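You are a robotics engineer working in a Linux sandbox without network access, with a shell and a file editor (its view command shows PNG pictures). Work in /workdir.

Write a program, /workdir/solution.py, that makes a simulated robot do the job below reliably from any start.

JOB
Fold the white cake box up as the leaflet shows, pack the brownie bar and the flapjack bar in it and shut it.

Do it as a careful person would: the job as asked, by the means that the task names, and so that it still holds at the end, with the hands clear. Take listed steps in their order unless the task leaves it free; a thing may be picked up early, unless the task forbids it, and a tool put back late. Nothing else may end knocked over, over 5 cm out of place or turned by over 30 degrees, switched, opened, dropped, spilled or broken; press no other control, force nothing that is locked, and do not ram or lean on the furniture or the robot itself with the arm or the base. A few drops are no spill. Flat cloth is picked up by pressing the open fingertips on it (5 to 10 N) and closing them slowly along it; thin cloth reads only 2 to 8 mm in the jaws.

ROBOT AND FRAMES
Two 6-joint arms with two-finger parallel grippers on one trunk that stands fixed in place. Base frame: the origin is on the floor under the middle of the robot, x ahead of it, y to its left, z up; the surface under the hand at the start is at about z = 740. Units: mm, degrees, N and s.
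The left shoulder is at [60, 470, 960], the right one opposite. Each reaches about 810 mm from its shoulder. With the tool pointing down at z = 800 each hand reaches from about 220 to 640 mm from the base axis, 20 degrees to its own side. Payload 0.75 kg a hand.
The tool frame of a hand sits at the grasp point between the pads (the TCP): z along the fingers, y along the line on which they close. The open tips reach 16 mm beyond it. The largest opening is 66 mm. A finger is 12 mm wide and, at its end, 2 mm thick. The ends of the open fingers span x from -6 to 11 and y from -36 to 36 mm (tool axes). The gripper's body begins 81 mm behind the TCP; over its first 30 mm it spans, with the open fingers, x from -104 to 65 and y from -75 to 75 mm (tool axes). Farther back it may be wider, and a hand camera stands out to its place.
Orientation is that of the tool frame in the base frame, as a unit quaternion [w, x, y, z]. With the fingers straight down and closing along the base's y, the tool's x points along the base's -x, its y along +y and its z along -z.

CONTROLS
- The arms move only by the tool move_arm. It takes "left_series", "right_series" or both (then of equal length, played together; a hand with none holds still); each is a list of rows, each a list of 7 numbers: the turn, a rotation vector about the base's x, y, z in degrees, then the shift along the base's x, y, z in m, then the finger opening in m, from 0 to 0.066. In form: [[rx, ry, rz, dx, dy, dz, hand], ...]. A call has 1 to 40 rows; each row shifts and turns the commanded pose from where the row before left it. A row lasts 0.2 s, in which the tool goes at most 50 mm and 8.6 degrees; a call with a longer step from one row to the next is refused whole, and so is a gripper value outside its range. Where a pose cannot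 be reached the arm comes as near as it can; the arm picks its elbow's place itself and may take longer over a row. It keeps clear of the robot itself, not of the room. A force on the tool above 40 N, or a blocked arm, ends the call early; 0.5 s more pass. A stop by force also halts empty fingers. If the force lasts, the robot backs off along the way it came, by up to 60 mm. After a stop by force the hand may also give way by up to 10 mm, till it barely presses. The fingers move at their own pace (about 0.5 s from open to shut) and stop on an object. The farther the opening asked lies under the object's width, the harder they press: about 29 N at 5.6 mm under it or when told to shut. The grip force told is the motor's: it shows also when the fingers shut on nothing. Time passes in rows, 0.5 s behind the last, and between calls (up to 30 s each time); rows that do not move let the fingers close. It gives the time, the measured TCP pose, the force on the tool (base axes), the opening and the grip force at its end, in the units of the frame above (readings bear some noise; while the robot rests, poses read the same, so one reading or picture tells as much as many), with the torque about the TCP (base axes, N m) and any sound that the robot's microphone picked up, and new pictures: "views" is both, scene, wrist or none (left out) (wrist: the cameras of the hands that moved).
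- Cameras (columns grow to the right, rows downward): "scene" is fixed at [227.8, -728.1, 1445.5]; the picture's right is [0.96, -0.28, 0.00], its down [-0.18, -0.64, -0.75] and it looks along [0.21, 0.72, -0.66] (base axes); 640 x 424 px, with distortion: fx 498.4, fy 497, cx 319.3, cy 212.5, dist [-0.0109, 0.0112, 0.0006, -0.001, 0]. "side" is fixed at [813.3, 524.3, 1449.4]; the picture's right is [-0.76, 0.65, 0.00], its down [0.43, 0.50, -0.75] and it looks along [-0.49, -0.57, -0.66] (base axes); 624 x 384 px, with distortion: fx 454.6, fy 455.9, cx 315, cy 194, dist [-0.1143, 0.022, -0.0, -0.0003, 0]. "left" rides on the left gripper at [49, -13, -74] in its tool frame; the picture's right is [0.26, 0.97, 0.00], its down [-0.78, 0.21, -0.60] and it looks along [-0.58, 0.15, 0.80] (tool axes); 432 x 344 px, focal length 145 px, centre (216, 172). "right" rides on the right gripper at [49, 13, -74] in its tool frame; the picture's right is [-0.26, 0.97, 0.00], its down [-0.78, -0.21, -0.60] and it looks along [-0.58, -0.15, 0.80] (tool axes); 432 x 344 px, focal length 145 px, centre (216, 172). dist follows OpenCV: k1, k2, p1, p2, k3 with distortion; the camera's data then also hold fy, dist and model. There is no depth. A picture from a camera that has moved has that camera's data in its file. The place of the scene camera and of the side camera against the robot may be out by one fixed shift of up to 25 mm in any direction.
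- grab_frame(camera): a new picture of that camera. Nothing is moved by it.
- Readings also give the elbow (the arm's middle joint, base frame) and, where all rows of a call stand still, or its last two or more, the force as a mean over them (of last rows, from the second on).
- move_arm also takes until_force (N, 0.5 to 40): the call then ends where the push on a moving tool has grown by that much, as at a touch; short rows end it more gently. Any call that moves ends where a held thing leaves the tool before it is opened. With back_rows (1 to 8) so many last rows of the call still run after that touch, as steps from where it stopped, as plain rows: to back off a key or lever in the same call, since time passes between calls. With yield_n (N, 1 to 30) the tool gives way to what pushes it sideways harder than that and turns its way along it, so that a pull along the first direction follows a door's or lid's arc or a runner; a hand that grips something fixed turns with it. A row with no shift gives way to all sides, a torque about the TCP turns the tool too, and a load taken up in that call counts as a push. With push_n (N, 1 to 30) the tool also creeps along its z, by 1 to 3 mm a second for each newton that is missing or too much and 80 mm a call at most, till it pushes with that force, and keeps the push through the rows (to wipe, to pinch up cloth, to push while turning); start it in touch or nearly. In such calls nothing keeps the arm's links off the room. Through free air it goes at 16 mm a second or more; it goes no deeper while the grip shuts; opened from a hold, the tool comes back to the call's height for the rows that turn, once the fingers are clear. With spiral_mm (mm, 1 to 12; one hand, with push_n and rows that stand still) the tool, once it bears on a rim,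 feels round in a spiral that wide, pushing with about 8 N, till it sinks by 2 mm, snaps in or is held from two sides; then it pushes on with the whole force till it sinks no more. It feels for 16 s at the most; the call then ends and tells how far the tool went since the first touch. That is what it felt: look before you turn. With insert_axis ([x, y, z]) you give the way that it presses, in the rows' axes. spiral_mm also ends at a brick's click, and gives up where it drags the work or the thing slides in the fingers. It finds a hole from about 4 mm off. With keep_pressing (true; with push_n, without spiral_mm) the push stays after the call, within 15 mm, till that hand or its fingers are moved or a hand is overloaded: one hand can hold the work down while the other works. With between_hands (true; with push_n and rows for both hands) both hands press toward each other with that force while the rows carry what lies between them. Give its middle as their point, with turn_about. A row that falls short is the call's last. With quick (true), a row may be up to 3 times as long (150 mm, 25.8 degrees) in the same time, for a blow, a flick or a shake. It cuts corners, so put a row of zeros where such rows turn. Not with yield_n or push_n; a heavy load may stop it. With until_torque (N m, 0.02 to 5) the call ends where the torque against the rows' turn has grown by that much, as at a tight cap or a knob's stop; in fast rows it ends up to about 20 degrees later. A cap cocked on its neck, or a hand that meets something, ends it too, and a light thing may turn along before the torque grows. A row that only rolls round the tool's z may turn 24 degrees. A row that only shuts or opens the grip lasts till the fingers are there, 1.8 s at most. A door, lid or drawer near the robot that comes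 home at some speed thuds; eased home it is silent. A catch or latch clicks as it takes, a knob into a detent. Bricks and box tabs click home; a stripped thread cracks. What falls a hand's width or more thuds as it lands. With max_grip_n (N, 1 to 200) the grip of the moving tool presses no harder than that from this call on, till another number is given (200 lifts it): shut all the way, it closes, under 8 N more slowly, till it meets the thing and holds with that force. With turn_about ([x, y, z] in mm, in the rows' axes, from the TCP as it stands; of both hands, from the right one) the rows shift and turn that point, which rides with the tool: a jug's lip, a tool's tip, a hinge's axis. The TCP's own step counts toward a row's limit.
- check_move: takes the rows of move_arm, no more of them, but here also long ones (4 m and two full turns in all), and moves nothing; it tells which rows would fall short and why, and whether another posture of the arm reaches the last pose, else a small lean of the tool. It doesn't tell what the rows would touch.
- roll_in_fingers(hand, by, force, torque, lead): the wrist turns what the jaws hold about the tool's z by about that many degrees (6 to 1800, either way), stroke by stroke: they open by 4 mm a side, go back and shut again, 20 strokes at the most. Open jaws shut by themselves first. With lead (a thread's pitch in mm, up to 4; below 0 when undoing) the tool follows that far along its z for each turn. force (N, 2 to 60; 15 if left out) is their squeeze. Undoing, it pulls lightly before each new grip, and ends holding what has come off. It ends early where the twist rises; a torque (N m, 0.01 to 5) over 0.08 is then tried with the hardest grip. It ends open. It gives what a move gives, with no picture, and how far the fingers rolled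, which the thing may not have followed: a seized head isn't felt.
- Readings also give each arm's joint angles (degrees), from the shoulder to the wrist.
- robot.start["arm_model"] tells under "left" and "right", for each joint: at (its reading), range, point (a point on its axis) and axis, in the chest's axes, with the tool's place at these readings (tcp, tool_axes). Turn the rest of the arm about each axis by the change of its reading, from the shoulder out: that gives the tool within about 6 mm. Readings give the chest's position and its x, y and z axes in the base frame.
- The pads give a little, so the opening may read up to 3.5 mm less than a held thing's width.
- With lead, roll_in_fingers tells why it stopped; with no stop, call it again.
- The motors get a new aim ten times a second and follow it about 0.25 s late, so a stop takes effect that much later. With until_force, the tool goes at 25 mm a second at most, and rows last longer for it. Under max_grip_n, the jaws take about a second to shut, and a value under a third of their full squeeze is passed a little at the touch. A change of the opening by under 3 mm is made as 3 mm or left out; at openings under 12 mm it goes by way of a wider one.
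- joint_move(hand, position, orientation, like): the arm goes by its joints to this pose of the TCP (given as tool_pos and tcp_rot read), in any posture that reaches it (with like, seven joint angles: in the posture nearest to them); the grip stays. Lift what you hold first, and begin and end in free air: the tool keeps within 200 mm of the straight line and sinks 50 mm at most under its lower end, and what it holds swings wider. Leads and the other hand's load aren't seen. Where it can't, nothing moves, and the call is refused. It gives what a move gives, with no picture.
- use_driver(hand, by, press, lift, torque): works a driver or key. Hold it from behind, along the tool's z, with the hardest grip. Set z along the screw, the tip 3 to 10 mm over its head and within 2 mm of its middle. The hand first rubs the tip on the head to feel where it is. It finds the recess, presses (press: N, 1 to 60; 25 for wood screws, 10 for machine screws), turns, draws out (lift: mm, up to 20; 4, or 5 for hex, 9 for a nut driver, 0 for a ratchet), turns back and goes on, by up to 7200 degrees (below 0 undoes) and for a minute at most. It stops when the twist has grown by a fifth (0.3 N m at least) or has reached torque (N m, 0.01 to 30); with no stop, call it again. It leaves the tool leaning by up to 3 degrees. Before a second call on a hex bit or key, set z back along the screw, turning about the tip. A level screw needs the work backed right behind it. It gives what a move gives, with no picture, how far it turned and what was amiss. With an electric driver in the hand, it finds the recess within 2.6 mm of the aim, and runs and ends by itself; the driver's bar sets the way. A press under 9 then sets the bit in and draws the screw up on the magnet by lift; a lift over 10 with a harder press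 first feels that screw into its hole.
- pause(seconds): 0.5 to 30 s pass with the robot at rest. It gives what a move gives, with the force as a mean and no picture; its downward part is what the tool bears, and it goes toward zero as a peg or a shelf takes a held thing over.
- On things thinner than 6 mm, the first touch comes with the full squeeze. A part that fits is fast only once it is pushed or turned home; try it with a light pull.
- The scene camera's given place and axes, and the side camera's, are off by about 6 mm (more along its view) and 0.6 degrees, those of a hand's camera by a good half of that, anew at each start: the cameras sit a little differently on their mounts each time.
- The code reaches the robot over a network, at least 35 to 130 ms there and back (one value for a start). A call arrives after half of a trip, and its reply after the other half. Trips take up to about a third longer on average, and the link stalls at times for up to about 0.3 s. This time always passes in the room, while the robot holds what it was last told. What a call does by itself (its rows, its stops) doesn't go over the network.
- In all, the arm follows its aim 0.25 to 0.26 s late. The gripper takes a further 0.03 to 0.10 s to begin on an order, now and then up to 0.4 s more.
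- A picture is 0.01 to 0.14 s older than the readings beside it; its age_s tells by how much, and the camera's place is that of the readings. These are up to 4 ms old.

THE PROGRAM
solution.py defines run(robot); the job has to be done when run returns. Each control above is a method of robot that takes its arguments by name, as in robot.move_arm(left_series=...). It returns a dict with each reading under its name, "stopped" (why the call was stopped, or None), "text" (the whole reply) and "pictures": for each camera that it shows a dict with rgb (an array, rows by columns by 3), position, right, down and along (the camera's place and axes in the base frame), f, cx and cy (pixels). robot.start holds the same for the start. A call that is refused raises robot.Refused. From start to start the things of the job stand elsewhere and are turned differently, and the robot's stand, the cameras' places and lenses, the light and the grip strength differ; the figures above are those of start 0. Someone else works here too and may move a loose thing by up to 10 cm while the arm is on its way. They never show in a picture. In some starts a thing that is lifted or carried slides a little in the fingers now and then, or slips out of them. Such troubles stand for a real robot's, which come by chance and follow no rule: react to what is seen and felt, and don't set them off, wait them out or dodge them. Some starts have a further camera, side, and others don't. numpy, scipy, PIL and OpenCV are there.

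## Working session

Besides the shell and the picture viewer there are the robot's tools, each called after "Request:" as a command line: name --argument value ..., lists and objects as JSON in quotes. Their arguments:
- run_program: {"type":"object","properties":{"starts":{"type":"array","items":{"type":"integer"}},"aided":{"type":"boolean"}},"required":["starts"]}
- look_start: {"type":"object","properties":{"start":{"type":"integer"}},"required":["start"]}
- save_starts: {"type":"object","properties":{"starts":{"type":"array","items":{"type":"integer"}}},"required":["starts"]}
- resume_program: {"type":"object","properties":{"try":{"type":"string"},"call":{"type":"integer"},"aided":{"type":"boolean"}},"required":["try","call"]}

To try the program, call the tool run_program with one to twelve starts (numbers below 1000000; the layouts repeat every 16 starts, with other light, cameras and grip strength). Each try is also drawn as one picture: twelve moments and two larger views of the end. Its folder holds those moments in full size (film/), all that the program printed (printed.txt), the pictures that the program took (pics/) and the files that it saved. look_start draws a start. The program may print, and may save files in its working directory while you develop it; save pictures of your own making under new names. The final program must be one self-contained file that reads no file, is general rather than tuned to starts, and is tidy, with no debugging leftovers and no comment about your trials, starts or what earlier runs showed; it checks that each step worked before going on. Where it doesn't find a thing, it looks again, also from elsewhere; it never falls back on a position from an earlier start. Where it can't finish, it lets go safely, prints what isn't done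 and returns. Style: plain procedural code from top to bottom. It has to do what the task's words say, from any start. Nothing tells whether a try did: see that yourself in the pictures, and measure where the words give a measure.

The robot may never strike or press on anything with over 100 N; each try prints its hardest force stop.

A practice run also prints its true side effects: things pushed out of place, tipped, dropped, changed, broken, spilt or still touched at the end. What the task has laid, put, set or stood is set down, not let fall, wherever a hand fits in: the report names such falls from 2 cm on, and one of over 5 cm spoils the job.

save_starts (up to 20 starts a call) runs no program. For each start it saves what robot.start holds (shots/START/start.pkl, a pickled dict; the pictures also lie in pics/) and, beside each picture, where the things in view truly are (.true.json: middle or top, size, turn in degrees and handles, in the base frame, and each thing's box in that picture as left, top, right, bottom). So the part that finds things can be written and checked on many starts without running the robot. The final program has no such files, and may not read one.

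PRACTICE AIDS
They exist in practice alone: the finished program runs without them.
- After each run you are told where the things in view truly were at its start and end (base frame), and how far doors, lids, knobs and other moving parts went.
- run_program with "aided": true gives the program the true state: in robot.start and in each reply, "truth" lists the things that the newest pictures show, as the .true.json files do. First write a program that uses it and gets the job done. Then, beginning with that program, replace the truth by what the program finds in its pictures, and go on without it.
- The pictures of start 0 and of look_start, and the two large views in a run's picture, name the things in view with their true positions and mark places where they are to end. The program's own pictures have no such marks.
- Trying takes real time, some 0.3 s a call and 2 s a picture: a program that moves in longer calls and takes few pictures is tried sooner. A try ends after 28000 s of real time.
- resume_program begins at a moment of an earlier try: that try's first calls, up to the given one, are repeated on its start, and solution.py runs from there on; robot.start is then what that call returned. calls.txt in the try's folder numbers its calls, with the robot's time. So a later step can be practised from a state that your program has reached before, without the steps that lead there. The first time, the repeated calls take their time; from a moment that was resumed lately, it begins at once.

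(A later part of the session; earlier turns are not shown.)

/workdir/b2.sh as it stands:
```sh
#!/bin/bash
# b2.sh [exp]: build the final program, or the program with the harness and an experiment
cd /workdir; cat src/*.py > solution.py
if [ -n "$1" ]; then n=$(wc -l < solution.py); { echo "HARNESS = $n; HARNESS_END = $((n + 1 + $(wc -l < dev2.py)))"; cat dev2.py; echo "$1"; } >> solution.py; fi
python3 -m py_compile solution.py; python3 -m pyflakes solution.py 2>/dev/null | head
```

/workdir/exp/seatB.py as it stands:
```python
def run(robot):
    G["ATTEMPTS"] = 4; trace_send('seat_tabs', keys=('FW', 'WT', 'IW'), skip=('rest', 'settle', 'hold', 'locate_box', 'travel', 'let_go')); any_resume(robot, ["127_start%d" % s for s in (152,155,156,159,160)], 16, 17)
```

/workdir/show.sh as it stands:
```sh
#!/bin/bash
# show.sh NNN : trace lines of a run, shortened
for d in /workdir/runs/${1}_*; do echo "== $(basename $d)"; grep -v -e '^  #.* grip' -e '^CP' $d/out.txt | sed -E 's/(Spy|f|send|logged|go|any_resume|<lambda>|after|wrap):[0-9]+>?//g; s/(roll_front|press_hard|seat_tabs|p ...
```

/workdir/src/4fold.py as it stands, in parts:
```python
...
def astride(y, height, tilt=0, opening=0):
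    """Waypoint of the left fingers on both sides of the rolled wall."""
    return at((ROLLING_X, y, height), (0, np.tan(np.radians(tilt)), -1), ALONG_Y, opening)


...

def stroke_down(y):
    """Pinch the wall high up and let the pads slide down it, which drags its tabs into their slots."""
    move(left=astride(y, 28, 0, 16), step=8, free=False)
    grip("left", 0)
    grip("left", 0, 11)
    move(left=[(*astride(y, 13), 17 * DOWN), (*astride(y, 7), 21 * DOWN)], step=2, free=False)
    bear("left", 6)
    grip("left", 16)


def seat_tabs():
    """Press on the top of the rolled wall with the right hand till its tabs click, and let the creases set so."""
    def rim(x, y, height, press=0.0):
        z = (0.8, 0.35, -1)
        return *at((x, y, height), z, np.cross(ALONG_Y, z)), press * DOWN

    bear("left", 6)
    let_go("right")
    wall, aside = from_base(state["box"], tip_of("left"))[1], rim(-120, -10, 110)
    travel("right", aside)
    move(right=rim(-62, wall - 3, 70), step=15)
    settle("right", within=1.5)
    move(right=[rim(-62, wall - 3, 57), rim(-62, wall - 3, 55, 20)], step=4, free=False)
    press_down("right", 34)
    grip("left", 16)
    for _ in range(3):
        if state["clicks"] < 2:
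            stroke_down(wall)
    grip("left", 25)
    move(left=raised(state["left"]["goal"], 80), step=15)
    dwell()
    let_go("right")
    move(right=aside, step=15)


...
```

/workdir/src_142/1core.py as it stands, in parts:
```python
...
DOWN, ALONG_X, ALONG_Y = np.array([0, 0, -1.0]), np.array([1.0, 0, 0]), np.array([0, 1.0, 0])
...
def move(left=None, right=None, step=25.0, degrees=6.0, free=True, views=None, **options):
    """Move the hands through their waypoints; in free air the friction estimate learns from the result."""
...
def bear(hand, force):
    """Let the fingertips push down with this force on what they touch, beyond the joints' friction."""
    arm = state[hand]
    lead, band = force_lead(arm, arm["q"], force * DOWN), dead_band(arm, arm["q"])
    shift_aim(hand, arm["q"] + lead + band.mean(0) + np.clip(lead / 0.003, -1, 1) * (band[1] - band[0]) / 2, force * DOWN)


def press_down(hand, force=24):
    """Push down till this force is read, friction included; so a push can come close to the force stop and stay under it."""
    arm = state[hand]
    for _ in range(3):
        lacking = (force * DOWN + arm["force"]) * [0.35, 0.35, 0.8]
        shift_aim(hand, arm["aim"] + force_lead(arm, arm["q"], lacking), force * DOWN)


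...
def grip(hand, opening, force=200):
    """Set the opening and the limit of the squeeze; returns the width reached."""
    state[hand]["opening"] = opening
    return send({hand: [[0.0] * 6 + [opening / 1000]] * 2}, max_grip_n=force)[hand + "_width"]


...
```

```bash
cd /workdir && ./show.sh 143 130; ./show.sh 144 130 | head -70
```

```text
== 143_start155
  STOP 335 brush:287 stopped in row 2 (left hand): left
#346 st:1241>bear L x41 [88 16][79 16] w8.4 g18.6 F[-3 3 14] R[-2 -22  5] F[1 2 21] 90.4/61.8/117.8 d 1 1 1 
#350 st:1245 L x41 [87 16][79 16] w8.4 g18.5 F[-1 2 16] R[-61 86 72] F[-3 -16  3] 90.4/61.9/117.8 d 1 0 1 
#354 st:1247 L x41 [87 16][79 16] w8.4 g19.0 F[5 -4 14] R[-63 84 59] F[2 11 24] 90.3/64.3/115.5 d 1 0 1 
  HEARD 355 click, click press_down
#355 st:1248>press_down L x41 [87 14][79 14] w8.6 g19.1 F[4 -5 11] R[-64 84 57] F[3 9 29] 90.1/79.9/100.5 d 1 0 1 
#356 st:1248>press_down L x41 [88 13][79 14] w8.6 g19.4 F[5 -5 10] R[-64 84 57] F[2 9 32] 90.0/81.8/98.6 d 1 0 1 
#357 st:1248>press_down L x41 [88 13][79 13] w8.6 g18.9 F[4 -4 10] R[-64 84 57] F[3 6 31] 90.0/84.1/96.4 d 1 0 1 
#358 st:1249>grip L x36 [94 3][78 3] w16.0 g0.3 F[-2 2 5] R[-64 83 56] F[4 5 29] 90.5/92.6/87.9 d 1 0 1 
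#359 st:1253>grip L x36 [100  3][76 3] w24.8 g0.0 F[-9 10 6] R[-64 83 56] F[3 3 33] 90.5/93.9/86.6 d 1 0 1 
#360 st:1254 L x40 [97 73][72 74] w25.0 g0.1 F[-2 2 -8] R[-64 83 56] F[2 3 32] 90.5/94.0/86.4 d 1 0 1 
#364 st:1257 L x43 [96 81][71 81] w25.0 g0.1 F[3 -3 -5] R[-118  -9 111] F[2 12 -5] 89.5/92.7/86.5 d 1 0 1 
  #368 located [386.7 -19.2  -1.4] dbox [4.3 1.2 0.4] bare 0.001 FW 86/90 WT 85/93 IW 89/86 | RS=91 LS=90 RFE=90 LFE=90 RBE=88 LBE
STEP 17 roll_front ok call 369 t=757 cpu=1 peak 33 r press_down | 
END RS=91 LS=90 RFE=90 LFE=90 RBE=88 LBE=93 FW=90 WT=93 IW=86 BW=-0 LID=0 RW=0 LW=0 LF=0 [ 54. 335.   9.] [168. 338.   9.]
== 144_start152
#303 st:1241>bear L x39 [87 21][79 21] w8.1 g33.1 F[-6 7 7] R[2 -24  7] F[0 -1 27] 90.6/56.6/122.7 d 0 -4 -1 
#307 st:1245 L x38 [87 21][79 21] w7.9 g32.7 F[-1 2 10] R[-58 81 75] F[-5 -17  3] 90.5/59.6/119.8 d 0 -3 -1 tilt1
#309 st:1247 L x38 [87 20][80 21] w7.9 g33.3 F[-1 2 8] R[-62 81 60] F[4 10 26] 90.5/60.0/119.5 d 0 -3 -1 tilt1
#310 st:1248>press_down L x38 [88 20][80 21] w7.9 g33.2 F[-1 3 10] R[-62 81 60] F[3 11 33] 90.4/61.3/118.3 d -1 -3 -1 tilt2
#311 st:1248>press_down L x38 [88 20][80 21] w7.9 g33.0 F[-1 2 10] R[-62 81 60] F[-1 -8 30] 90.4/61.5/118.1 d -1 -3 -1 tilt2
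#312 st:1248>press_down L x38 [88 20][80 21] w7.9 g33.2 F[-1 2 10] R[-62 81 60] F[2 6 36] 90.4/61.6/118.0 d -1 -3 -1 tilt2
#313 st:1249>grip L x38 [92 20][76 21] w16.2 g0.6 F[-2 1 0] R[-62 81 59] F[1 4 34] 89.3/71.8/101.5 d 0 -2 -1 tilt1
#314 st:1252>stroke_down:1227 L x38 [91 29][75 29] w16.1 g0.1 F[8 -8 -5] R[-62 81 59] F[1 2 34] 89.3/72.5/100.8 d 0 -2 -1 
#315 st:1252>stroke_down:1228>grip L x38 [89 30][77 30] w11.4 g33.2 F[-3 4 -5] R[-62 81 59] F[0 0 36] 89.3/71.9/101.5 d -1 -3 -1 
#316 st:1252>stroke_down:1229>grip L x38 [89 30][77 30] w11.8 g11.5 F[-2 3 -4] R[-62 81 59] F[1 1 35] 89.4/71.8/101.7 d -1 -3 -1 
#317 st:1252>stroke_down:1230 L x38 [89 9][75 9] w14.2 g11.7 F[8 -8 22] R[-62 81 59] F[2 1 34] 89.4/71.7/102.0 d 0 -2 -1 
#318 st:1252>stroke_down:1231>bear L x38 [89 8][75 9] w13.8 g10.1 F[0 3 6] R[-62 81 59] F[1 -1 35] 89.4/71.5/102.3 d 0 -2 -1 
#319 st:1252>stroke_down:1232>grip L x38 [90 9][74 9] w15.8 g0.0 F[0 0 1] R[-62 81 59] F[1 1 34] 89.3/72.0/101.7 d 0 -2 -1 
#320 st:1252>stroke_down:1227 L x38 [90 29][74 29] w15.8 g0.2 F[9 -8 -6] R[-62 81 59] F[1 0 34] 89.3/72.1/101.5 d -1 -2 -1 
#321 st:1252>stroke_down:1228>grip L x38 [88 30][77 30] w11.1 g32.9 F[6 -4 -4] R[-62 80 59] F[0 -2 35] 89.4/71.6/102.1 d -1 -3 -2 
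#322 st:1252>stroke_down:1229>grip L x37 [88 30][77 30] w11.5 g10.9 F[4 -5 -4] R[-62 81 59] F[0 -1 35] 89.4/71.5/102.3 d -1 -3 -2 
#323 st:1252>stroke_down:1230 L x37 [88 9][74 9] w13.8 g10.7 F[-5 2 20] R[-62 81 59] F[1 0 33] 89.4/71.3/102.8 d -1 -3 -2 
#324 st:1252>stroke_down:1231>bear L x37 [88 8][74 8] w13.5 g9.9 F[-6 9 6] R[-62 81 59] F[0 -1 34] 89.4/71.1/103.2 d -1 -3 -2 
#325 st:1252>stroke_down:1232>grip L x37 [89 8][73 9] w16.3 g0.1 F[0 1 0] R[-62 81 59] F[1 -2 34] 89.4/71.6/102.6 d -1 -3 -2 
#326 st:1252>stroke_down:1227 L x38 [89 30][72 30] w16.5 g0.2 F[10 -11 -7] R[-62 81 59] F[1 -1 33] 89.4/71.7/102.3 d -1 -3 -2 
#327 st:1252>stroke_down:1228>grip L x39 [87 31][76 31] w10.8 g33.5 F[14 -15 -2] R[-62 81 59] F[1 -2 36] 89.5/70.9/103.4 d -2 -4 -
#328 st:1252>stroke_down:1229>grip L x39 [87 31][76 31] w11.2 g11.1 F[15 -14  0] R[-62 81 59] F[0 -2 34] 89.5/70.8/103.7 d -2 -4 -
#329 st:1252>stroke_down:1230 L x38 [86 13][74 13] w12.8 g12.4 F[1 -3 24] R[-62 81 59] F[1 -2 34] 89.5/70.8/104.0 d -2 -4 -3 
#330 st:1252>stroke_down:1231>bear L x38 [87 12][74 12] w12.4 g11.8 F[0 2 7] R[-62 81 59] F[0 -2 34] 89.5/70.6/104.4 d -2 -4 -3 
#331 st:1252>stroke_down:1232>grip L x38 [89 12][73 12] w16.3 g0.1 F[-1 1 0] R[-62 81 59] F[1 -1 33] 89.5/70.9/104.2 d -2 -4 -3 
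#332 st:1253>grip L x38 [93 12][68 12] w25.3 g0.0 F[-2 2 1] R[-62 81 59] F[0 -1 33] 89.5/71.0/103.9 d -2 -4 -3 
#333 st:1254 L x35 [94 81][69 81] w25.3 g0.1 F[-1 -1 -8] R[-62 81 59] F[2 -1 34] 89.5/71.1/103.6 d -2 -4 -3 
#337 st:1257 L x38 [93 86][68 87] w25.3 g0.1 F[5 -5 -4] R[-120 -10 109] F[3 15 -6] 52.1/41.1/76.2 d -2 -4 -3 
  #341 located [382.6  -9.5   0.4] dbox [-0.6 -3.5 -1.4] bare 0.001 FW 49/52 WT 52/41 IW 89/76 | RS=92 LS=92 RFE=88 LFE=88 RBE=90 
  RETRY roll_front 1
  #344 located [382.7  -9.7   0.4] dbox [-0.7 -3.3 -1.4] bare 0.001 FW 50/52 WT 31/41 IW 87/76 | 
  #348 located [382.7  -9.6   0.3] dbox [-0.7 -3.4 -1.3] bare 0.002 | 
#368 st:1241>bear L x37 [88 15][80 15] w8.1 g31.3 F[-6 8 8] R[1 -24  7] F[4 1 25] 90.5/59.3/120.2 d -1 -3 -1 
#372 st:1245 L x37 [89 15][80 15] w8.1 g31.1 F[-1 4 12] R[-60 85 72] F[-5 -19  3] 90.4/60.7/118.8 d -1 -2 -1 tilt1
#375 st:1247 L x37 [89 15][81 15] w8.1 g30.5 F[0 3 11] R[-60 80 59] F[2 12 27] 90.4/62.1/117.6 d -1 -2 -1 tilt1
#376 st:1248>press_down L x37 [89 15][81 15] w8.1 g31.1 F[9 -7 13] R[-60 81 59] F[-1 -3 30] 90.3/63.1/116.7 d -1 -2 -1 tilt2
#377 st:1248>press_down L x37 [89 15][81 15] w8.1 g31.3 F[7 -6 12] R[-60 81 59] F[2 6 34] 90.2/64.8/115.0 d -1 -2 -1 tilt2
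#378 st:1248>press_down L x37 [89 15][81 15] w8.1 g31.0 F[1 0 10] R[-60 81 59] F[2 3 32] 90.2/66.6/113.3 d -1 -2 -1 tilt1
#379 st:1249>grip L x37 [94 14][78 15] w16.1 g0.0 F[0 1 0] R[-60 80 59] F[1 -3 33] 89.6/70.6/105.8 d -1 -2 -1 tilt1
#380 st:1252>stroke_down:1227 L x39 [91 28][75 29] w16.1 g0.1 F[-1 2 -8] R[-60 80 59] F[0 -2 33] 89.6/70.6/105.7 d -1 -2 -1 tilt1
#381 st:1252>stroke_down:1228>grip L x40 [88 29][79 29] w8.2 g33.3 F[3 -2 -3] R[-60 80 59] F[0 -1 34] 90.0/69.8/110.3 d -3 -3 -2 t
#382 st:1252>stroke_down:1229>grip L x40 [88 29][79 29] w8.8 g11.0 F[4 -4 -2] R[-60 80 59] F[1 0 34] 90.0/70.2/109.9 d -3 -3 -2 ti
  HEARD 383 click, click stroke_down:1230
#383 st:1252>stroke_down:1230 L x34 [89 2][80 2] w9.2 g9.4 F[6 -7 21] R[-60 79 56] F[2 0 31] 89.6/94.9/85.5 d -2 -2 -1 
#384 st:1252>stroke_down:1231>bear L x35 [89 3][80 3] w9.2 g8.2 F[0 1 9] R[-60 79 56] F[1 0 32] 89.6/94.9/85.5 d -2 -2 -1 
#385 st:1252>stroke_down:1232>grip L x35 [93 3][77 3] w15.9 g0.0 F[1 1 0] R[-60 79 56] F[2 0 32] 89.5/95.0/85.4 d -2 -2 -1 
#386 st:1253>grip L x35 [98 3][73 3] w24.9 g0.1 F[1 0 1] R[-60 79 56] F[0 0 32] 89.5/95.0/85.4 d -2 -2 -1 
#387 st:1254 L x32 [97 80][72 80] w24.9 g0.0 F[0 0 -8] R[-60 79 56] F[1 0 33] 89.6/95.0/85.4 d -2 -2 -1 
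#391 st:1257 L x34 [96 85][71 86] w24.9 g0.1 F[4 -4 -3] R[-120  -9 111] F[4 15 -6] 89.5/95.0/85.4 d -2 -2 -1 
  #395 located [382.1  -8.8  -0.6] dbox [-1.1 -3.2 -0.4] bare 0.000 FW 85/90 WT 87/95 IW 90/85 | FW=90 WT=95 IW=85
STEP 17 roll_front ok call 396 t=808 cpu=4 peak 36 r press_down | 
END RS=91 LS=91 RFE=90 LFE=90 RBE=89 LBE=87 FW=90 WT=95 IW=85 BW=-0 LID=0 RW=0 LW=0 LF=0 [ 51. 371.   9.] [153. 400.   9.]
```

```bash
cd /workdir && python3 - <<'E'
p='src/4fold.py'; s=open(p).read()
old=s[s.index('def stroke_down(y):'):s.index('def seat_tabs():')]
new='''def stroke_down(y):
    """Pinch the wall high up and let the pads slide down it, which drags its tabs into their slots."""
    move(left=astride(y, 28), step=6, free=False)
    grip("left", 0, 11)
    move(left=[(*astride(y, 13), 17 * DOWN), (*astride(y, 7), 21 * DOWN)], step=2, free=False)
    bear("left", 6)
    grip("left", 0, 3)


'''
s=s.replace(old,new)
s=s.replace('''    press_down("right", 34)
    grip("left", 16)
''','''    press_down("right", 34)
    grip("left", 0, 3)
''')
open(p,'w').write(s)
E
./b2.sh "$(cat exp/seatB.py)"
```

```text
(no output)
```

Request:
resume_program --try "127_start152" --call 287 --aided true

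```text
start 152: the program ran to its end; ended at 805 s after 108 calls; force stops 0; side effects: none; picture: runs/145_start152/film.png
truly, at the start (base frame, mm): white cake box middle [388.0, -192.0, 741.0], turned -165.0 degrees; brownie bar middle [341.0, 130.0, 749.0], turned 17.0 degrees; white cake box inside top [388.0, -194.0, 743.0], turned -165.0 degrees; flapjack bar middle [462.0, 174.0, 749.0], turned 159.0 degrees; white cake box left side middle [493.0, -165.0, 741.0], turned to -0.0 degrees (shut 90.0, open 0.0); white cake box back wall middle [416.0, -302.0, 741.0], turned to -0.0 degrees (shut 90.0, open 0.0); white cake box front wall middle [359.0, -82.0, 741.0], turned to -0.0 degrees (shut 90.0, open 0.0); white cake box right side middle [283.0, -219.0, 741.0], turned to -0.0 degrees (shut 90.0, open 0.0); white cake box left back ear middle [521.0, -274.0, 741.0], turned to 0.0 degrees (shut 90.0, open 0.0); white cake box left front ear middle [464.0, -56.0, 741.0], turned to -0.0 degrees (shut 90.0, open 0.0); white cake box wall top middle [352.0, -53.0, 741.0], turned to -0.0 degrees (shut 90.0, open 0.0); white cake box right back ear middle [312.0, -328.0, 741.0], turned to 0.0 degrees (shut 90.0, open 0.0); white cake box inner wall middle [344.0, -25.0, 741.0], turned to -0.0 degrees (shut 90.0, open 0.0); white cake box right front ear middle [255.0, -110.0, 741.0], turned to -0.0 degrees (shut 90.0, open 0.0); white cake box lid middle [444.0, -406.0, 741.0], turned to 0.0 degrees (shut 90.0, open 0.0); white cake box left lid wing middle [539.0, -385.0, 741.0], turned to 0.0 degrees (shut 90.0, open 0.0)
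truly, at the end (base frame, mm): white cake box middle [386.0, -6.0, 742.0], turned -178.0 degrees; brownie bar middle [438.0, 358.0, 749.0], turned 141.0 degrees; white cake box inside top [386.0, -8.0, 743.0], turned -178.0 degrees; flapjack bar middle [541.0, 385.0, 749.0], turned 121.0 degrees; white cake box lid flap middle [396.0, -330.0, 742.0], turned to 0.0 degrees (shut 90.0, open 0.0); white cake box right lid wing middle [296.0, -234.0, 742.0], turned to 0.1 degrees (shut 90.0, open 0.0); white cake box lid middle [393.0, -227.0, 741.0], turned to -0.0 degrees (shut 90.0, open 0.0); white cake box left lid wing middle [491.0, -228.0, 742.0], turned to 0.0 degrees (shut 90.0, open 0.0); white cake box back wall middle [390.0, -119.0, 741.0], turned to -0.0 degrees (shut 90.0, open 0.0); white cake box wall top middle [384.0, 77.0, 794.0], turned to 92.7 degrees (shut 90.0, open 0.0); white cake box right back ear middle [337.0, -92.0, 767.0], turned to 87.3 degrees (shut 90.0, open 0.0); white cake box front wall middle [384.0, 81.0, 768.0], turned to 89.5 degrees (shut 90.0, open 0.0); white cake box right front ear middle [332.0, 76.0, 767.0], turned to 89.6 degrees (shut 90.0, open 0.0); white cake box inner wall middle [384.0, 74.0, 768.0], turned to 86.5 degrees (shut 90.0, open 0.0); white cake box left front ear middle [435.0, 79.0, 767.0], turned to 89.6 degrees (shut 90.0, open 0.0); white cake box left back ear middle [441.0, -89.0, 767.0], turned to 86.6 degrees (shut 90.0, open 0.0)
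truly, parts that move: white cake box left side turns from 90 (shut) to 0 (open) degrees: -0 at the start, -0 to 91.8 on the way, 91.4 at the end; white cake box back wall turns from 90 (shut) to 0 (open) degrees: -0 at the start, -1.8 to -0 on the way, -0 at the end; white cake box front wall turns from 90 (shut) to 0 (open) degrees: -0 at the start, -0 to 90.6 on the way, 89.5 at the end; white cake box right side turns from 90 (shut) to 0 (open) degrees: -0 at the start, -0 to 92 on the way, 91.4 at the end; white cake box left back ear turns from 90 (shut) to 0 (open) degrees: 0 at the start, 0 to 86.6 on the way, 86.6 at the end; white cake box left front ear turns from 90 (shut) to 0 (open) degrees: -0 at the start, -0 to 90.8 on the way, 89.6 at the end; white cake box wall top turns from 90 (shut) to 0 (open) degrees: -0 at the start, -0 to 94 on the way, 92.7 at the end; white cake box right back ear turns from 90 (shut) to 0 (open) degrees: 0 at the start, 0 to 89.8 on the way, 87.3 at the end
```

Request:
resume_program --try "127_start159" --call 290 --aided true

```text
start 159: the program ran to its end; ended at 694 s after 42 calls; force stops 0; side effects: none; picture: runs/146_start159/film.png
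truly, at the start (base frame, mm): white cake box middle [448.0, -91.0, 741.0], turned -178.0 degrees; brownie bar middle [321.0, 173.0, 749.0], turned -9.0 degrees; white cake box inside top [448.0, -93.0, 743.0], turned -178.0 degrees; flapjack bar middle [585.0, 151.0, 749.0], turned -30.0 degrees; white cake box right side middle [340.0, -95.0, 741.0], turned to -0.0 degrees (shut 90.0, open 0.0); white cake box right back ear middle [344.0, -208.0, 741.0], turned to 0.0 degrees (shut 90.0, open 0.0); white cake box right front ear middle [336.0, 17.0, 741.0], turned to -0.0 degrees (shut 90.0, open 0.0); white cake box inner wall middle [442.0, 81.0, 741.0], turned to -0.0 degrees (shut 90.0, open 0.0); white cake box back wall middle [452.0, -205.0, 741.0], turned to -0.0 degrees (shut 90.0, open 0.0); white cake box wall top middle [443.0, 52.0, 741.0], turned to -0.0 degrees (shut 90.0, open 0.0); white cake box front wall middle [444.0, 22.0, 741.0], turned to -0.0 degrees (shut 90.0, open 0.0); white cake box right lid wing middle [359.0, -319.0, 741.0], turned to 0.0 degrees (shut 90.0, open 0.0); white cake box lid middle [456.0, -313.0, 741.0], turned to 0.0 degrees (shut 90.0, open 0.0); white cake box left side middle [556.0, -88.0, 741.0], turned to -0.0 degrees (shut 90.0, open 0.0); white cake box left back ear middle [560.0, -200.0, 741.0], turned to 0.0 degrees (shut 90.0, open 0.0); white cake box left front ear middle [552.0, 25.0, 741.0], turned to -0.0 degrees (shut 90.0, open 0.0)
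truly, at the end (base frame, mm): white cake box middle [386.0, -25.0, 742.0], turned 179.0 degrees; brownie bar middle [443.0, 311.0, 749.0], turned 90.0 degrees; white cake box inside top [386.0, -27.0, 743.0], turned 179.0 degrees; flapjack bar middle [534.0, 385.0, 749.0], turned 89.0 degrees; white cake box lid flap middle [379.0, -350.0, 742.0], turned to 0.0 degrees (shut 90.0, open 0.0); white cake box lid middle [381.0, -247.0, 741.0], turned to 0.1 degrees (shut 90.0, open 0.0); white cake box right lid wing middle [284.0, -248.0, 742.0], turned to 0.0 degrees (shut 90.0, open 0.0); white cake box left lid wing middle [479.0, -252.0, 742.0], turned to 0.0 degrees (shut 90.0, open 0.0); white cake box back wall middle [384.0, -139.0, 742.0], turned to -0.2 degrees (shut 90.0, open 0.0); white cake box right back ear middle [333.0, -109.0, 768.0], turned to 86.7 degrees (shut 90.0, open 0.0); white cake box left back ear middle [436.0, -112.0, 767.0], turned to 85.7 degrees (shut 90.0, open 0.0); white cake box wall top middle [388.0, 58.0, 794.0], turned to 93.7 degrees (shut 90.0, open 0.0); white cake box right front ear middle [337.0, 59.0, 768.0], turned to 89.6 degrees (shut 90.0, open 0.0); white cake box front wall middle [388.0, 61.0, 768.0], turned to 89.5 degrees (shut 90.0, open 0.0); white cake box inner wall middle [388.0, 54.0, 768.0], turned to 85.5 degrees (shut 90.0, open 0.0); white cake box left front ear middle [440.0, 57.0, 767.0], turned to 89.6 degrees (shut 90.0, open 0.0)
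truly, parts that move: white cake box right side turns from 90 (shut) to 0 (open) degrees: -0 at the start, -0 to 90.8 on the way, 90.8 at the end; white cake box right back ear turns from 90 (shut) to 0 (open) degrees: 0 at the start, 0 to 86.7 on the way, 86.7 at the end; white cake box right front ear turns from 90 (shut) to 0 (open) degrees: -0 at the start, -0 to 90.1 on the way, 89.6 at the end; white cake box inner wall turns from 90 (shut) to 0 (open) degrees: -0 at the start, -0 to 128.4 on the way, 85.5 at the end; white cake box back wall turns from 90 (shut) to 0 (open) degrees: -0 at the start, -1.1 to -0 on the way, -0.2 at the end; white cake box wall top turns from 90 (shut) to 0 (open) degrees: -0 at the start, -0 to 95 on the way, 93.7 at the end; white cake box front wall turns from 90 (shut) to 0 (open) degrees: -0 at the start, -0 to 90.6 on the way, 89.5 at the end; white cake box right lid wing turns from 90 (shut) to 0 (open) degrees: 0 at the start, 0 to 0 on the way, 0 at the end
```

```bash
cd /workdir && ./show.sh 145 130 | head -50; ./show.sh 146 130 | head -50
```

```text
== 145_start152
  STOP 297 brush:287 stopped in row 2 (left hand): left
#307 st:1240>bear L x40 [88 16][80 16] w8.2 g30.3 F[6 -7 14] R[2 -24  7] F[3 6 22] 90.5/57.8/121.6 d 0 -3 -1 
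#311 st:1244 L x40 [89 16][80 16] w8.1 g30.3 F[2 -2 13] R[-61 83 72] F[-5 -18  3] 90.5/60.2/119.3 d 0 -2 -1 tilt1
#314 st:1246 L x40 [89 15][81 16] w8.1 g29.9 F[1 -2 13] R[-62 81 60] F[3 4 28] 90.5/60.5/119.1 d 0 -2 -1 tilt1
#315 st:1247>press_down L x40 [89 15][81 16] w8.1 g29.3 F[2 -2 13] R[-62 81 60] F[3 8 30] 90.4/61.3/118.3 d 0 -2 -1 tilt1
#316 st:1247>press_down L x40 [89 15][81 15] w8.1 g30.7 F[1 -3 12] R[-62 81 60] F[5 12 33] 90.4/62.2/117.5 d -1 -2 -1 tilt1
#317 st:1247>press_down L x40 [89 15][81 15] w8.1 g30.2 F[1 -1 14] R[-62 81 60] F[1 -5 32] 90.3/63.4/116.3 d -1 -2 -1 tilt1
#318 st:1248>grip L x38 [90 12][81 12] w9.4 g4.1 F[0 -2 8] R[-63 81 59] F[0 -8 32] 90.0/69.8/110.3 d -1 -2 -1 tilt1
#319 st:1251>stroke_down:1227 L x37 [95 18][86 18] w9.3 g4.3 F[1  3 -12] R[-64 83 60] F[1 1 34] 89.9/70.4/109.6 d 2 2 1 tilt2
#320 st:1251>stroke_down:1228>grip L x37 [94 21][85 21] w9.2 g9.6 F[3 -2 -11] R[-66 83 60] F[-1 0 35] 89.9/70.6/109.5 d 1 1 1 tilt
#321 st:1251>stroke_down:1229 L x36 [93 3][84 2] w9.2 g8.8 F[2 -1 27] R[-63 81 59] F[4 1 33] 89.9/70.9/109.2 d 1 1 1 
#322 st:1251>stroke_down:1230>bear L x36 [94 3][85 3] w9.2 g9.0 F[-4 5 14] R[-63 81 59] F[2 0 33] 89.9/70.9/109.2 d 1 1 1 
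#323 st:1251>stroke_down:1231>grip L x36 [94 3][85 3] w9.2 g3.8 F[-9 10 13] R[-63 81 59] F[1 0 34] 89.9/70.9/109.2 d 1 1 1 
#324 st:1251>stroke_down:1227 L x35 [95 13][85 13] w9.8 g3.4 F[1 1 -6] R[-63 82 59] F[2 0 33] 89.9/70.8/108.9 d 2 2 1 
#325 st:1251>stroke_down:1228>grip L x35 [94 14][86 14] w8.8 g8.8 F[-1 2 -8] R[-63 82 59] F[1 -1 34] 89.9/70.9/109.2 d 1 2 1 
#326 st:1251>stroke_down:1229 L x36 [92 2][83 2] w9.2 g9.6 F[-6 7 27] R[-63 82 59] F[1 -1 32] 89.9/71.0/108.9 d 1 1 0 
#327 st:1251>stroke_down:1230>bear L x36 [93 3][84 3] w9.2 g10.0 F[-10 12 15] R[-63 82 59] F[1 0 33] 89.9/71.0/108.9 d 1 1 0 
#328 st:1251>stroke_down:1231>grip L x36 [93 3][83 2] w9.3 g4.1 F[4 -5 18] R[-63 82 59] F[2 0 33] 89.9/71.0/108.9 d 1 1 0 
#329 st:1251>stroke_down:1227 L x35 [96 11][86 10] w9.6 g4.9 F[1 -2 -9] R[-64 82 59] F[1 -2 34] 89.9/71.1/109.0 d 2 2 1 tilt1
#330 st:1251>stroke_down:1228>grip L x35 [95 12][86 12] w8.8 g9.9 F[4 -4 -9] R[-64 82 59] F[1 -1 35] 89.9/71.1/109.0 d 1 2 1 tilt1
#331 st:1251>stroke_down:1229 L x35 [93 2][84 2] w9.2 g10.6 F[2 0 31] R[-63 82 59] F[3 0 31] 89.9/71.0/109.0 d 1 2 0 
#332 st:1251>stroke_down:1230>bear L x35 [94 3][85 2] w9.2 g10.9 F[-3 4 14] R[-63 82 59] F[3 -2 34] 89.9/71.0/109.0 d 1 2 0 
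#333 st:1251>stroke_down:1231>grip L x35 [94 3][84 3] w9.4 g3.7 F[-4 6 14] R[-63 82 59] F[1 -1 33] 89.9/71.0/109.0 d 1 2 0 
#334 st:1252>grip L x36 [103  3][78 3] w25.1 g0.0 F[2 -1 2] R[-63 82 59] F[2 1 31] 89.7/71.4/107.4 d 0 1 0 
#335 st:1253 L x33 [103 77][78 77] w25.3 g0.2 F[7 -8 -4] R[-63 82 59] F[2 0 31] 89.7/72.0/106.9 d 0 1 0 
#339 st:1256 L x34 [101 82][76 81] w25.3 g0.0 F[3 -5 -3] R[-120  -9 110] F[2 15 -6] 52.2/39.1/77.2 d 0 1 0 
  #343 located [384.8  -5.1   2.7] dbox [-0.8 -2.9 -0.7] bare 0.000 FW 50/52 WT 30/39 IW 87/77 | RS=92 LS=92 RFE=88 LFE=88 RBE=89 
  RETRY roll_front 1
  #346 located [384.8  -5.2   2.7] dbox [-0.8 -2.8 -0.7] bare 0.000 FW 53/52 WT 3/39 IW 119/77 | 
  #350 located [385.5  -5.3   2.6] dbox [-1.5 -2.7 -0.6] bare 0.000 | 
  STOP 365 brush:287 stopped in row 2 (left hand): left
#374 st:1240>bear L x37 [90 8][81 9] w8.7 g9.7 F[5 -5 14] R[1 -22  7] F[0 1 22] 90.5/60.2/119.3 d 1 -2 -2 
#378 st:1244 L x37 [90 8][81 9] w8.7 g9.5 F[2 -2 13] R[-62 84 71] F[-5 -18  3] 90.3/63.2/116.5 d 1 -2 -2 
#379 st:1246 L x37 [90 8][81 8] w8.8 g10.2 F[2 -1 11] R[-60 81 59] F[2 8 27] 90.0/68.5/111.5 d 1 -2 -2 
#380 st:1247>press_down L x37 [90 7][81 8] w8.8 g10.0 F[2 -2 11] R[-60 82 59] F[-1 0 32] 89.9/70.1/109.9 d 1 -2 -2 
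#381 st:1247>press_down L x37 [90 7][82 8] w8.8 g10.1 F[2 -2 11] R[-60 81 59] F[0 -5 33] 89.9/70.9/109.2 d 1 -1 -2 
#382 st:1247>press_down L x37 [90 7][82 8] w8.8 g9.8 F[2 -2 12] R[-60 81 59] F[0 0 33] 89.9/71.2/108.9 d 1 -1 -2 
  HEARD 383 click, click grip
#383 st:1248>grip L x36 [91 4][82 4] w9.4 g4.1 F[-3 2 7] R[-61 80 56] F[1 4 32] 90.5/93.9/86.6 d 1 -1 -1 
#384 st:1252>grip L x36 [99 4][74 4] w25.3 g0.1 F[1 0 0] R[-61 80 56] F[1 3 33] 90.5/94.0/86.5 d 1 -1 -1 
#385 st:1253 L x37 [99 75][73 76] w25.3 g0.1 F[-1 1 -7] R[-61 80 56] F[1 4 32] 90.5/94.0/86.5 d 1 -1 -1 
#389 st:1256 L x38 [97 80][71 81] w25.3 g0.1 F[5 -5 -5] R[-120  -9 110] F[4 16 -6] 89.5/92.7/86.5 d 1 -1 -1 
  #393 located [387.1  -3.1   2.7] dbox [-1.1 -2.9 -0.7] bare 0.000 FW 86/90 WT 86/93 IW 90/86 | RBE=87 FW=90 WT=93 IW=86
STEP 17 roll_front ok call 394 t=804 cpu=3 peak 35 r press_down | 
END RS=91 LS=91 RFE=90 LFE=90 RBE=87 LBE=87 FW=90 WT=93 IW=86 BW=-0 LID=-0 RW=0 LW=0 LF=0 [ 65. 362.   9.] [169. 385.   9.]
== 146_start159
  STOP 302 brush:287 stopped in row 2 (left hand): left
#310 st:1240>bear L x40 [87 16][79 17] w8.4 g20.0 F[5 -6 13] R[3 -26  6] F[0 3 22] 90.5/58.2/121.2 d -3 -4 -1 
#314 st:1244 L x40 [88 16][79 17] w8.4 g20.1 F[2 -1 15] R[-62 79 73] F[-5 -18  2] 90.5/60.5/119.1 d -4 -4 -1 tilt1
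#316 st:1246 L x40 [87 16][79 16] w8.6 g20.6 F[6 -7 11] R[-60 82 59] F[4 18 25] 90.2/66.2/113.7 d -4 -4 -1 
#317 st:1247>press_down L x40 [88 15][79 15] w8.6 g20.7 F[5 -5 10] R[-60 82 58] F[5 10 31] 90.0/69.4/110.7 d -4 -4 -1 
#318 st:1247>press_down L x40 [88 15][79 15] w8.6 g20.3 F[4 -5 12] R[-60 82 58] F[2 4 32] 89.9/70.8/109.3 d -4 -4 -1 
#319 st:1247>press_down L x39 [88 14][79 15] w8.6 g19.8 F[4 -4 8] R[-61 82 57] F[2 1 30] 89.7/79.8/100.6 d -4 -4 -1 
  HEARD 320 click, click grip
#320 st:1248>grip L x38 [89 10][80 10] w9.5 g3.7 F[-1 2 6] R[-61 82 56] F[2 4 32] 89.6/94.9/85.5 d -4 -4 0 
#321 st:1252>grip L x34 [100  4][75 4] w25.5 g0.1 F[-3 3 4] R[-61 82 56] F[2 4 32] 89.6/95.0/85.5 d -4 -4 0 
#322 st:1253 L x39 [97 76][71 77] w25.5 g0.0 F[-1 0 -7] R[-61 82 56] F[3 4 32] 89.6/95.0/85.5 d -4 -4 0 
#326 st:1256 L x41 [96 81][70 82] w25.5 g0.1 F[7 -6 -4] R[-120  -8 109] F[3 15 -5] 89.5/93.7/85.5 d -4 -3 0 
  #330 located [389.9 -21.8  -1.1] dbox [-3.9 -3.2  0.1] bare 0.001 FW 85/90 WT 85/94 IW 90/86 | RS=91 LS=91 RFE=90 LFE=90 RBE=87 
STEP 17 roll_front ok call 331 t=693 cpu=1 peak 33 r press_down | 
END RS=91 LS=91 RFE=90 LFE=90 RBE=87 LBE=86 FW=90 WT=94 IW=86 BW=-0 LID=0 RW=0 LW=0 LF=0 [ 51. 337.   9.] [141. 413.   9.]
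```

```bash
cd /workdir && python3 - <<'E'
p='src/4fold.py'; s=open(p).read()
old=s[s.index('def stroke_down(y):'):s.index('def seat_tabs():')]
new='''def stroke_down(y):
    """Pinch the wall high up and let the pads slide down it, which drags its tabs into their slots."""
    grip("left", 16, 3)
    move(left=astride(y, 28, 0, 16), step=8, free=False)
    grip("left", 0)
    grip("left", 0, 14)
    move(left=[(*astride(y, 13), 18 * DOWN), (*astride(y, 8), 21 * DOWN)], step=2, free=False)
    bear("left", 6)
    grip("left", 0, 3)


'''
s=s.replace(old,new)
open(p,'w').write(s)
E
./b2.sh "$(cat exp/seatB.py)"
```

```text
(no output)
```

Request:
resume_program --try "127_start152" --call 287 --aided true

```text
start 152: the program ran to its end; ended at 692 s after 45 calls; force stops 0; side effects: none; picture: runs/147_start152/film.png
truly, at the start (base frame, mm): white cake box middle [388.0, -192.0, 741.0], turned -165.0 degrees; brownie bar middle [341.0, 130.0, 749.0], turned 17.0 degrees; white cake box inside top [388.0, -194.0, 743.0], turned -165.0 degrees; flapjack bar middle [462.0, 174.0, 749.0], turned 159.0 degrees; white cake box left side middle [493.0, -165.0, 741.0], turned to -0.0 degrees (shut 90.0, open 0.0); white cake box back wall middle [416.0, -302.0, 741.0], turned to -0.0 degrees (shut 90.0, open 0.0); white cake box front wall middle [359.0, -82.0, 741.0], turned to -0.0 degrees (shut 90.0, open 0.0); white cake box right side middle [283.0, -219.0, 741.0], turned to -0.0 degrees (shut 90.0, open 0.0); white cake box left back ear middle [521.0, -274.0, 741.0], turned to 0.0 degrees (shut 90.0, open 0.0); white cake box left front ear middle [464.0, -56.0, 741.0], turned to -0.0 degrees (shut 90.0, open 0.0); white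 cake box wall top middle [352.0, -53.0, 741.0], turned to -0.0 degrees (shut 90.0, open 0.0); white cake box right back ear middle [312.0, -328.0, 741.0], turned to 0.0 degrees (shut 90.0, open 0.0); white cake box inner wall middle [344.0, -25.0, 741.0], turned to -0.0 degrees (shut 90.0, open 0.0); white cake box right front ear middle [255.0, -110.0, 741.0], turned to -0.0 degrees (shut 90.0, open 0.0); white cake box lid middle [444.0, -406.0, 741.0], turned to 0.0 degrees (shut 90.0, open 0.0); white cake box left lid wing middle [539.0, -385.0, 741.0], turned to 0.0 degrees (shut 90.0, open 0.0)
truly, at the end (base frame, mm): white cake box middle [382.0, -12.0, 742.0], turned -180.0 degrees; brownie bar middle [438.0, 358.0, 749.0], turned 141.0 degrees; white cake box inside top [382.0, -14.0, 743.0], turned -180.0 degrees; flapjack bar middle [541.0, 385.0, 749.0], turned 121.0 degrees; white cake box lid flap middle [385.0, -337.0, 742.0], turned to 0.0 degrees (shut 90.0, open 0.0); white cake box right lid wing middle [286.0, -238.0, 742.0], turned to 0.0 degrees (shut 90.0, open 0.0); white cake box lid middle [384.0, -233.0, 741.0], turned to 0.0 degrees (shut 90.0, open 0.0); white cake box left lid wing middle [481.0, -236.0, 742.0], turned to 0.0 degrees (shut 90.0, open 0.0); white cake box back wall middle [383.0, -125.0, 742.0], turned to -0.0 degrees (shut 90.0, open 0.0); white cake box right back ear middle [331.0, -96.0, 767.0], turned to 89.8 degrees (shut 90.0, open 0.0); white cake box wall top middle [381.0, 71.0, 794.0], turned to 95.0 degrees (shut 90.0, open 0.0); white cake box left back ear middle [434.0, -97.0, 767.0], turned to 86.6 degrees (shut 90.0, open 0.0); white cake box front wall middle [381.0, 75.0, 768.0], turned to 89.5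 degrees (shut 90.0, open 0.0); white cake box right front ear middle [330.0, 71.0, 767.0], turned to 89.6 degrees (shut 90.0, open 0.0); white cake box inner wall middle [381.0, 68.0, 768.0], turned to 85.4 degrees (shut 90.0, open 0.0); white cake box left front ear middle [433.0, 72.0, 767.0], turned to 89.6 degrees (shut 90.0, open 0.0)
truly, parts that move: white cake box left side turns from 90 (shut) to 0 (open) degrees: -0 at the start, -0 to 91.7 on the way, 91.4 at the end; white cake box back wall turns from 90 (shut) to 0 (open) degrees: -0 at the start, -1.7 to -0 on the way, -0 at the end; white cake box front wall turns from 90 (shut) to 0 (open) degrees: -0 at the start, -0 to 90.6 on the way, 89.5 at the end; white cake box right side turns from 90 (shut) to 0 (open) degrees: -0 at the start, -0 to 91.5 on the way, 91.4 at the end; white cake box left back ear turns from 90 (shut) to 0 (open) degrees: 0 at the start, 0 to 86.6 on the way, 86.6 at the end; white cake box left front ear turns from 90 (shut) to 0 (open) degrees: -0 at the start, -0 to 90.2 on the way, 89.6 at the end; white cake box wall top turns from 90 (shut) to 0 (open) degrees: -0 at the start, -0 to 95 on the way, 95 at the end; white cake box right back ear turns from 90 (shut) to 0 (open) degrees: 0 at the start, 0 to 89.8 on the way, 89.8 at the end
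```

Request:
resume_program --try "127_start156" --call 325 --aided true

```text
start 156: the program ran to its end; ended at 724 s after 42 calls; force stops 0; side effects: none; picture: runs/148_start156/film.png
truly, at the start (base frame, mm): white cake box middle [343.0, -166.0, 741.0], turned 160.0 degrees; brownie bar middle [322.0, 100.0, 749.0], turned -9.0 degrees; white cake box inside top [343.0, -167.0, 743.0], turned 160.0 degrees; flapjack bar middle [525.0, 177.0, 749.0], turned 114.0 degrees; white cake box left side middle [445.0, -203.0, 741.0], turned to -0.0 degrees (shut 90.0, open 0.0); white cake box back wall middle [304.0, -272.0, 741.0], turned to -0.0 degrees (shut 90.0, open 0.0); white cake box front wall middle [382.0, -59.0, 741.0], turned to -0.0 degrees (shut 90.0, open 0.0); white cake box left back ear middle [406.0, -308.0, 741.0], turned to 0.0 degrees (shut 90.0, open 0.0); white cake box left front ear middle [483.0, -97.0, 741.0], turned to -0.0 degrees (shut 90.0, open 0.0); white cake box right side middle [241.0, -129.0, 741.0], turned to -0.0 degrees (shut 90.0, open 0.0); white cake box wall top middle [392.0, -31.0, 741.0], turned to -0.0 degrees (shut 90.0, open 0.0); white cake box inner wall middle [402.0, -3.0, 741.0], turned to -0.0 degrees (shut 90.0, open 0.0); white cake box right back ear middle [203.0, -234.0, 741.0], turned to 0.0 degrees (shut 90.0, open 0.0); white cake box right front ear middle [280.0, -23.0, 741.0], turned to -0.0 degrees (shut 90.0, open 0.0); white cake box lid middle [267.0, -373.0, 741.0], turned to 0.0 degrees (shut 90.0, open 0.0); white cake box left lid wing middle [358.0, -410.0, 741.0], turned to 0.0 degrees (shut 90.0, open 0.0)
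truly, at the end (base frame, mm): white cake box middle [392.0, -20.0, 742.0], turned 179.0 degrees; brownie bar middle [444.0, 313.0, 749.0], turned 90.0 degrees; white cake box inside top [392.0, -21.0, 743.0], turned 179.0 degrees; flapjack bar middle [554.0, 359.0, 749.0], turned 120.0 degrees; white cake box lid flap middle [388.0, -344.0, 742.0], turned to 0.1 degrees (shut 90.0, open 0.0); white cake box right lid wing middle [292.0, -243.0, 742.0], turned to 0.1 degrees (shut 90.0, open 0.0); white cake box lid middle [389.0, -241.0, 741.0], turned to 0.1 degrees (shut 90.0, open 0.0); white cake box left lid wing middle [487.0, -245.0, 742.0], turned to 0.1 degrees (shut 90.0, open 0.0); white cake box back wall middle [390.0, -133.0, 742.0], turned to -0.1 degrees (shut 90.0, open 0.0); white cake box right back ear middle [338.0, -104.0, 768.0], turned to 86.2 degrees (shut 90.0, open 0.0); white cake box left back ear middle [443.0, -101.0, 768.0], turned to 94.6 degrees (shut 90.0, open 0.0); white cake box wall top middle [393.0, 64.0, 794.0], turned to 93.7 degrees (shut 90.0, open 0.0); white cake box right front ear middle [341.0, 64.0, 768.0], turned to 89.6 degrees (shut 90.0, open 0.0); white cake box front wall middle [393.0, 67.0, 768.0], turned to 89.5 degrees (shut 90.0, open 0.0); white cake box inner wall middle [393.0, 60.0, 768.0], turned to 85.5 degrees (shut 90.0, open 0.0); white cake box left front ear middle [445.0, 63.0, 768.0], turned to 89.6 degrees (shut 90.0, open 0.0)
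truly, parts that move: white cake box left side turns from 90 (shut) to 0 (open) degrees: -0 at the start, -0 to 155.8 on the way, 89.8 at the end; white cake box back wall turns from 90 (shut) to 0 (open) degrees: -0 at the start, -1.7 to -0 on the way, -0.1 at the end; white cake box front wall turns from 90 (shut) to 0 (open) degrees: -0 at the start, -0.1 to 90.6 on the way, 89.5 at the end; white cake box left back ear turns from 90 (shut) to 0 (open) degrees: 0 at the start, -59.4 to 160.1 on the way, 94.6 at the end; white cake box left front ear turns from 90 (shut) to 0 (open) degrees: -0 at the start, -59.5 to 150.7 on the way, 89.6 at the end; white cake box right side turns from 90 (shut) to 0 (open) degrees: -0 at the start, -0 to 154 on the way, 89.8 at the end; white cake box wall top turns from 90 (shut) to 0 (open) degrees: -0 at the start, -0.1 to 95 on the way, 93.7 at the end; white cake box inner wall turns from 90 (shut) to 0 (open) degrees: -0 at the start, -0 to 123.5 on the way, 85.5 at the end
```

```bash
cd /workdir && ls runs | tail -3; ./show.sh 147 130 | head -50; ./show.sh 148 130 | head -40
```

```text
146_start159
147_start152
148_start156
== 147_start152
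#303 st:1242>bear L x40 [87 21][79 22] w8.1 g32.6 F[-6 7 7] R[2 -24  7] F[1 0 26] 90.6/56.7/122.5 d 0 -3 -1 
#307 st:1246 L x39 [88 21][80 21] w7.9 g32.7 F[-1 3 10] R[-59 81 74] F[-6 -18  3] 90.5/59.7/119.8 d -1 -3 -1 tilt1
#309 st:1248 L x39 [88 21][80 21] w7.9 g33.3 F[0 0 9] R[-59 84 61] F[6 19 25] 90.5/59.9/119.6 d -1 -3 -1 tilt1
#310 st:1249>press_down L x39 [88 21][80 21] w7.9 g32.8 F[0 1 10] R[-59 84 61] F[3 3 31] 90.5/60.2/119.3 d -1 -3 -1 tilt1
#311 st:1249>press_down L x39 [88 21][80 21] w7.9 g32.8 F[0 0 11] R[-59 84 61] F[4 6 32] 90.5/60.6/119.0 d -1 -3 -1 tilt1
#312 st:1249>press_down L x39 [88 21][80 21] w7.9 g32.5 F[-1 1 10] R[-59 84 61] F[0 -7 33] 90.4/60.8/118.8 d -1 -3 -1 tilt1
#313 st:1250>grip L x38 [89 20][80 20] w9.2 g3.8 F[-1 1 7] R[-59 83 60] F[1 -2 33] 89.9/70.6/109.4 d -1 -3 -1 tilt1
  HEARD 314 click, click stroke_down:1227>grip
#314 st:1253>stroke_down:1227>grip L x38 [93 20][76 21] w16.3 g0.1 F[-1 2 1] R[-60 82 57] F[2 -1 29] 89.7/89.7/90.8 d -1 -3 -1 
#315 st:1253>stroke_down:1228 L x34 [91 27][74 28] w16.3 g0.1 F[-1 2 -9] R[-60 81 57] F[1 -1 32] 90.0/94.5/86.0 d -1 -3 -1 
#316 st:1253>stroke_down:1229>grip L x34 [87 28][78 28] w8.4 g32.7 F[5 -5 -2] R[-60 81 57] F[1 -3 32] 89.7/94.8/85.7 d -3 -4 -2 
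#317 st:1253>stroke_down:1230>grip L x34 [87 28][78 28] w8.8 g14.6 F[5 -4 -3] R[-60 81 57] F[2 -2 32] 89.7/94.8/85.6 d -3 -4 -2 
#318 st:1253>stroke_down:1231 L x34 [87 6][78 6] w9.2 g12.2 F[-2 -2 20] R[-60 81 57] F[2 -1 32] 89.7/94.8/85.7 d -2 -3 -2 
#319 st:1253>stroke_down:1232>bear L x34 [87 5][79 5] w8.7 g12.7 F[0 3 5] R[-60 82 57] F[1 -3 33] 89.6/94.9/85.6 d -2 -3 -2 
#320 st:1253>stroke_down:1233>grip L x34 [88 4][79 5] w9.2 g4.7 F[0 3 4] R[-60 82 57] F[1 -1 31] 89.6/94.9/85.5 d -2 -3 -2 
#321 st:1254>grip L x34 [96 4][71 5] w25.1 g0.1 F[2 1 0] R[-60 82 57] F[3 -2 32] 89.6/95.0/85.5 d -2 -3 -2 
#322 st:1255 L x32 [95 83][70 83] w25.1 g0.0 F[5 -7 -5] R[-60 82 57] F[1 -2 31] 89.6/95.0/85.5 d -2 -3 -2 
#326 st:1258 L x34 [94 87][69 87] w25.1 g0.0 F[6 -6 -4] R[-119  -8 110] F[3 15 -7] 89.5/95.0/85.4 d -2 -3 -2 
  #330 located [382.8  -9.3   1.3] dbox [-0.8 -2.7 -1.3] bare 0.000 FW 86/90 WT 86/95 IW 90/85 | RS=91 LS=91 RFE=90 LFE=90 RBE=90 
STEP 17 roll_front ok call 331 t=691 cpu=1 peak 34 r press_down | 
END RS=91 LS=91 RFE=90 LFE=90 RBE=90 LBE=87 FW=90 WT=95 IW=85 BW=-0 LID=0 RW=0 LW=0 LF=0 [ 56. 370.   9.] [159. 397.   9.]
== 148_start156
  STOP 336 brush:287 stopped in row 2 (left hand): left
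#345 st:1242>bear L x39 [87 12][79 13] w8.1 g33.1 F[-2 1 14] R[-1 -23  6] F[4 6 20] 90.5/58.6/120.9 d 2 -2 0 
#349 st:1246 L x39 [87 12][79 12] w8.1 g33.1 F[0 2 14] R[-64 82 75] F[-4 -16  3] 90.4/60.7/118.9 d 2 -2 0 tilt1
#351 st:1248 L x39 [87 12][79 12] w8.1 g33.0 F[0 1 13] R[-61 80 58] F[2 10 25] 90.4/61.3/118.3 d 2 -2 0 tilt1
#352 st:1249>press_down L x39 [88 12][79 12] w8.1 g32.7 F[0 2 14] R[-61 80 58] F[2 13 30] 90.3/62.4/117.2 d 2 -2 0 tilt2
#353 st:1249>press_down L x39 [88 12][80 12] w8.1 g33.4 F[-1 2 14] R[-61 80 58] F[0 -2 32] 90.3/64.0/115.8 d 2 -2 0 tilt2
#354 st:1249>press_down L x39 [88 12][80 12] w8.1 g32.7 F[-1 3 13] R[-61 81 58] F[3 9 33] 90.2/65.9/114.0 d 2 -2 0 tilt2
  HEARD 355 click, click grip
#355 st:1250>grip L x37 [90 6][80 6] w9.2 g4.6 F[-3 5 7] R[-61 79 55] F[1 2 30] 89.6/90.1/90.4 d 3 -1 0 
#356 st:1254>grip L x37 [97 5][72 6] w25.2 g0.1 F[2 -3 0] R[-61 78 55] F[1 0 32] 89.6/93.5/86.9 d 3 -1 0 
#357 st:1255 L x37 [98 75][73 75] w25.2 g0.1 F[-1 1 -8] R[-61 78 55] F[1 -1 32] 89.7/94.9/85.6 d 3 -1 0 
#361 st:1258 L x39 [96 80][71 81] w25.2 g0.1 F[5 -5 -4] R[-119 -10 110] F[2 13 -5] 89.5/93.7/85.5 d 3 -1 0 
  #365 located [389.8 -18.7  -0.7] dbox [ 2.2 -1.3 -0.3] bare 0.000 FW 84/90 WT 84/94 IW 89/86 | RS=90 LS=90 RFE=90 LFE=90 RBE=86 
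STEP 17 roll_front ok call 366 t=723 cpu=1 peak 34 r press_down | 
END RS=90 LS=90 RFE=90 LFE=90 RBE=86 LBE=95 FW=90 WT=94 IW=86 BW=-0 LID=0 RW=0 LW=0 LF=0 [ 46. 334.   9.] [155. 382.   9.]
```

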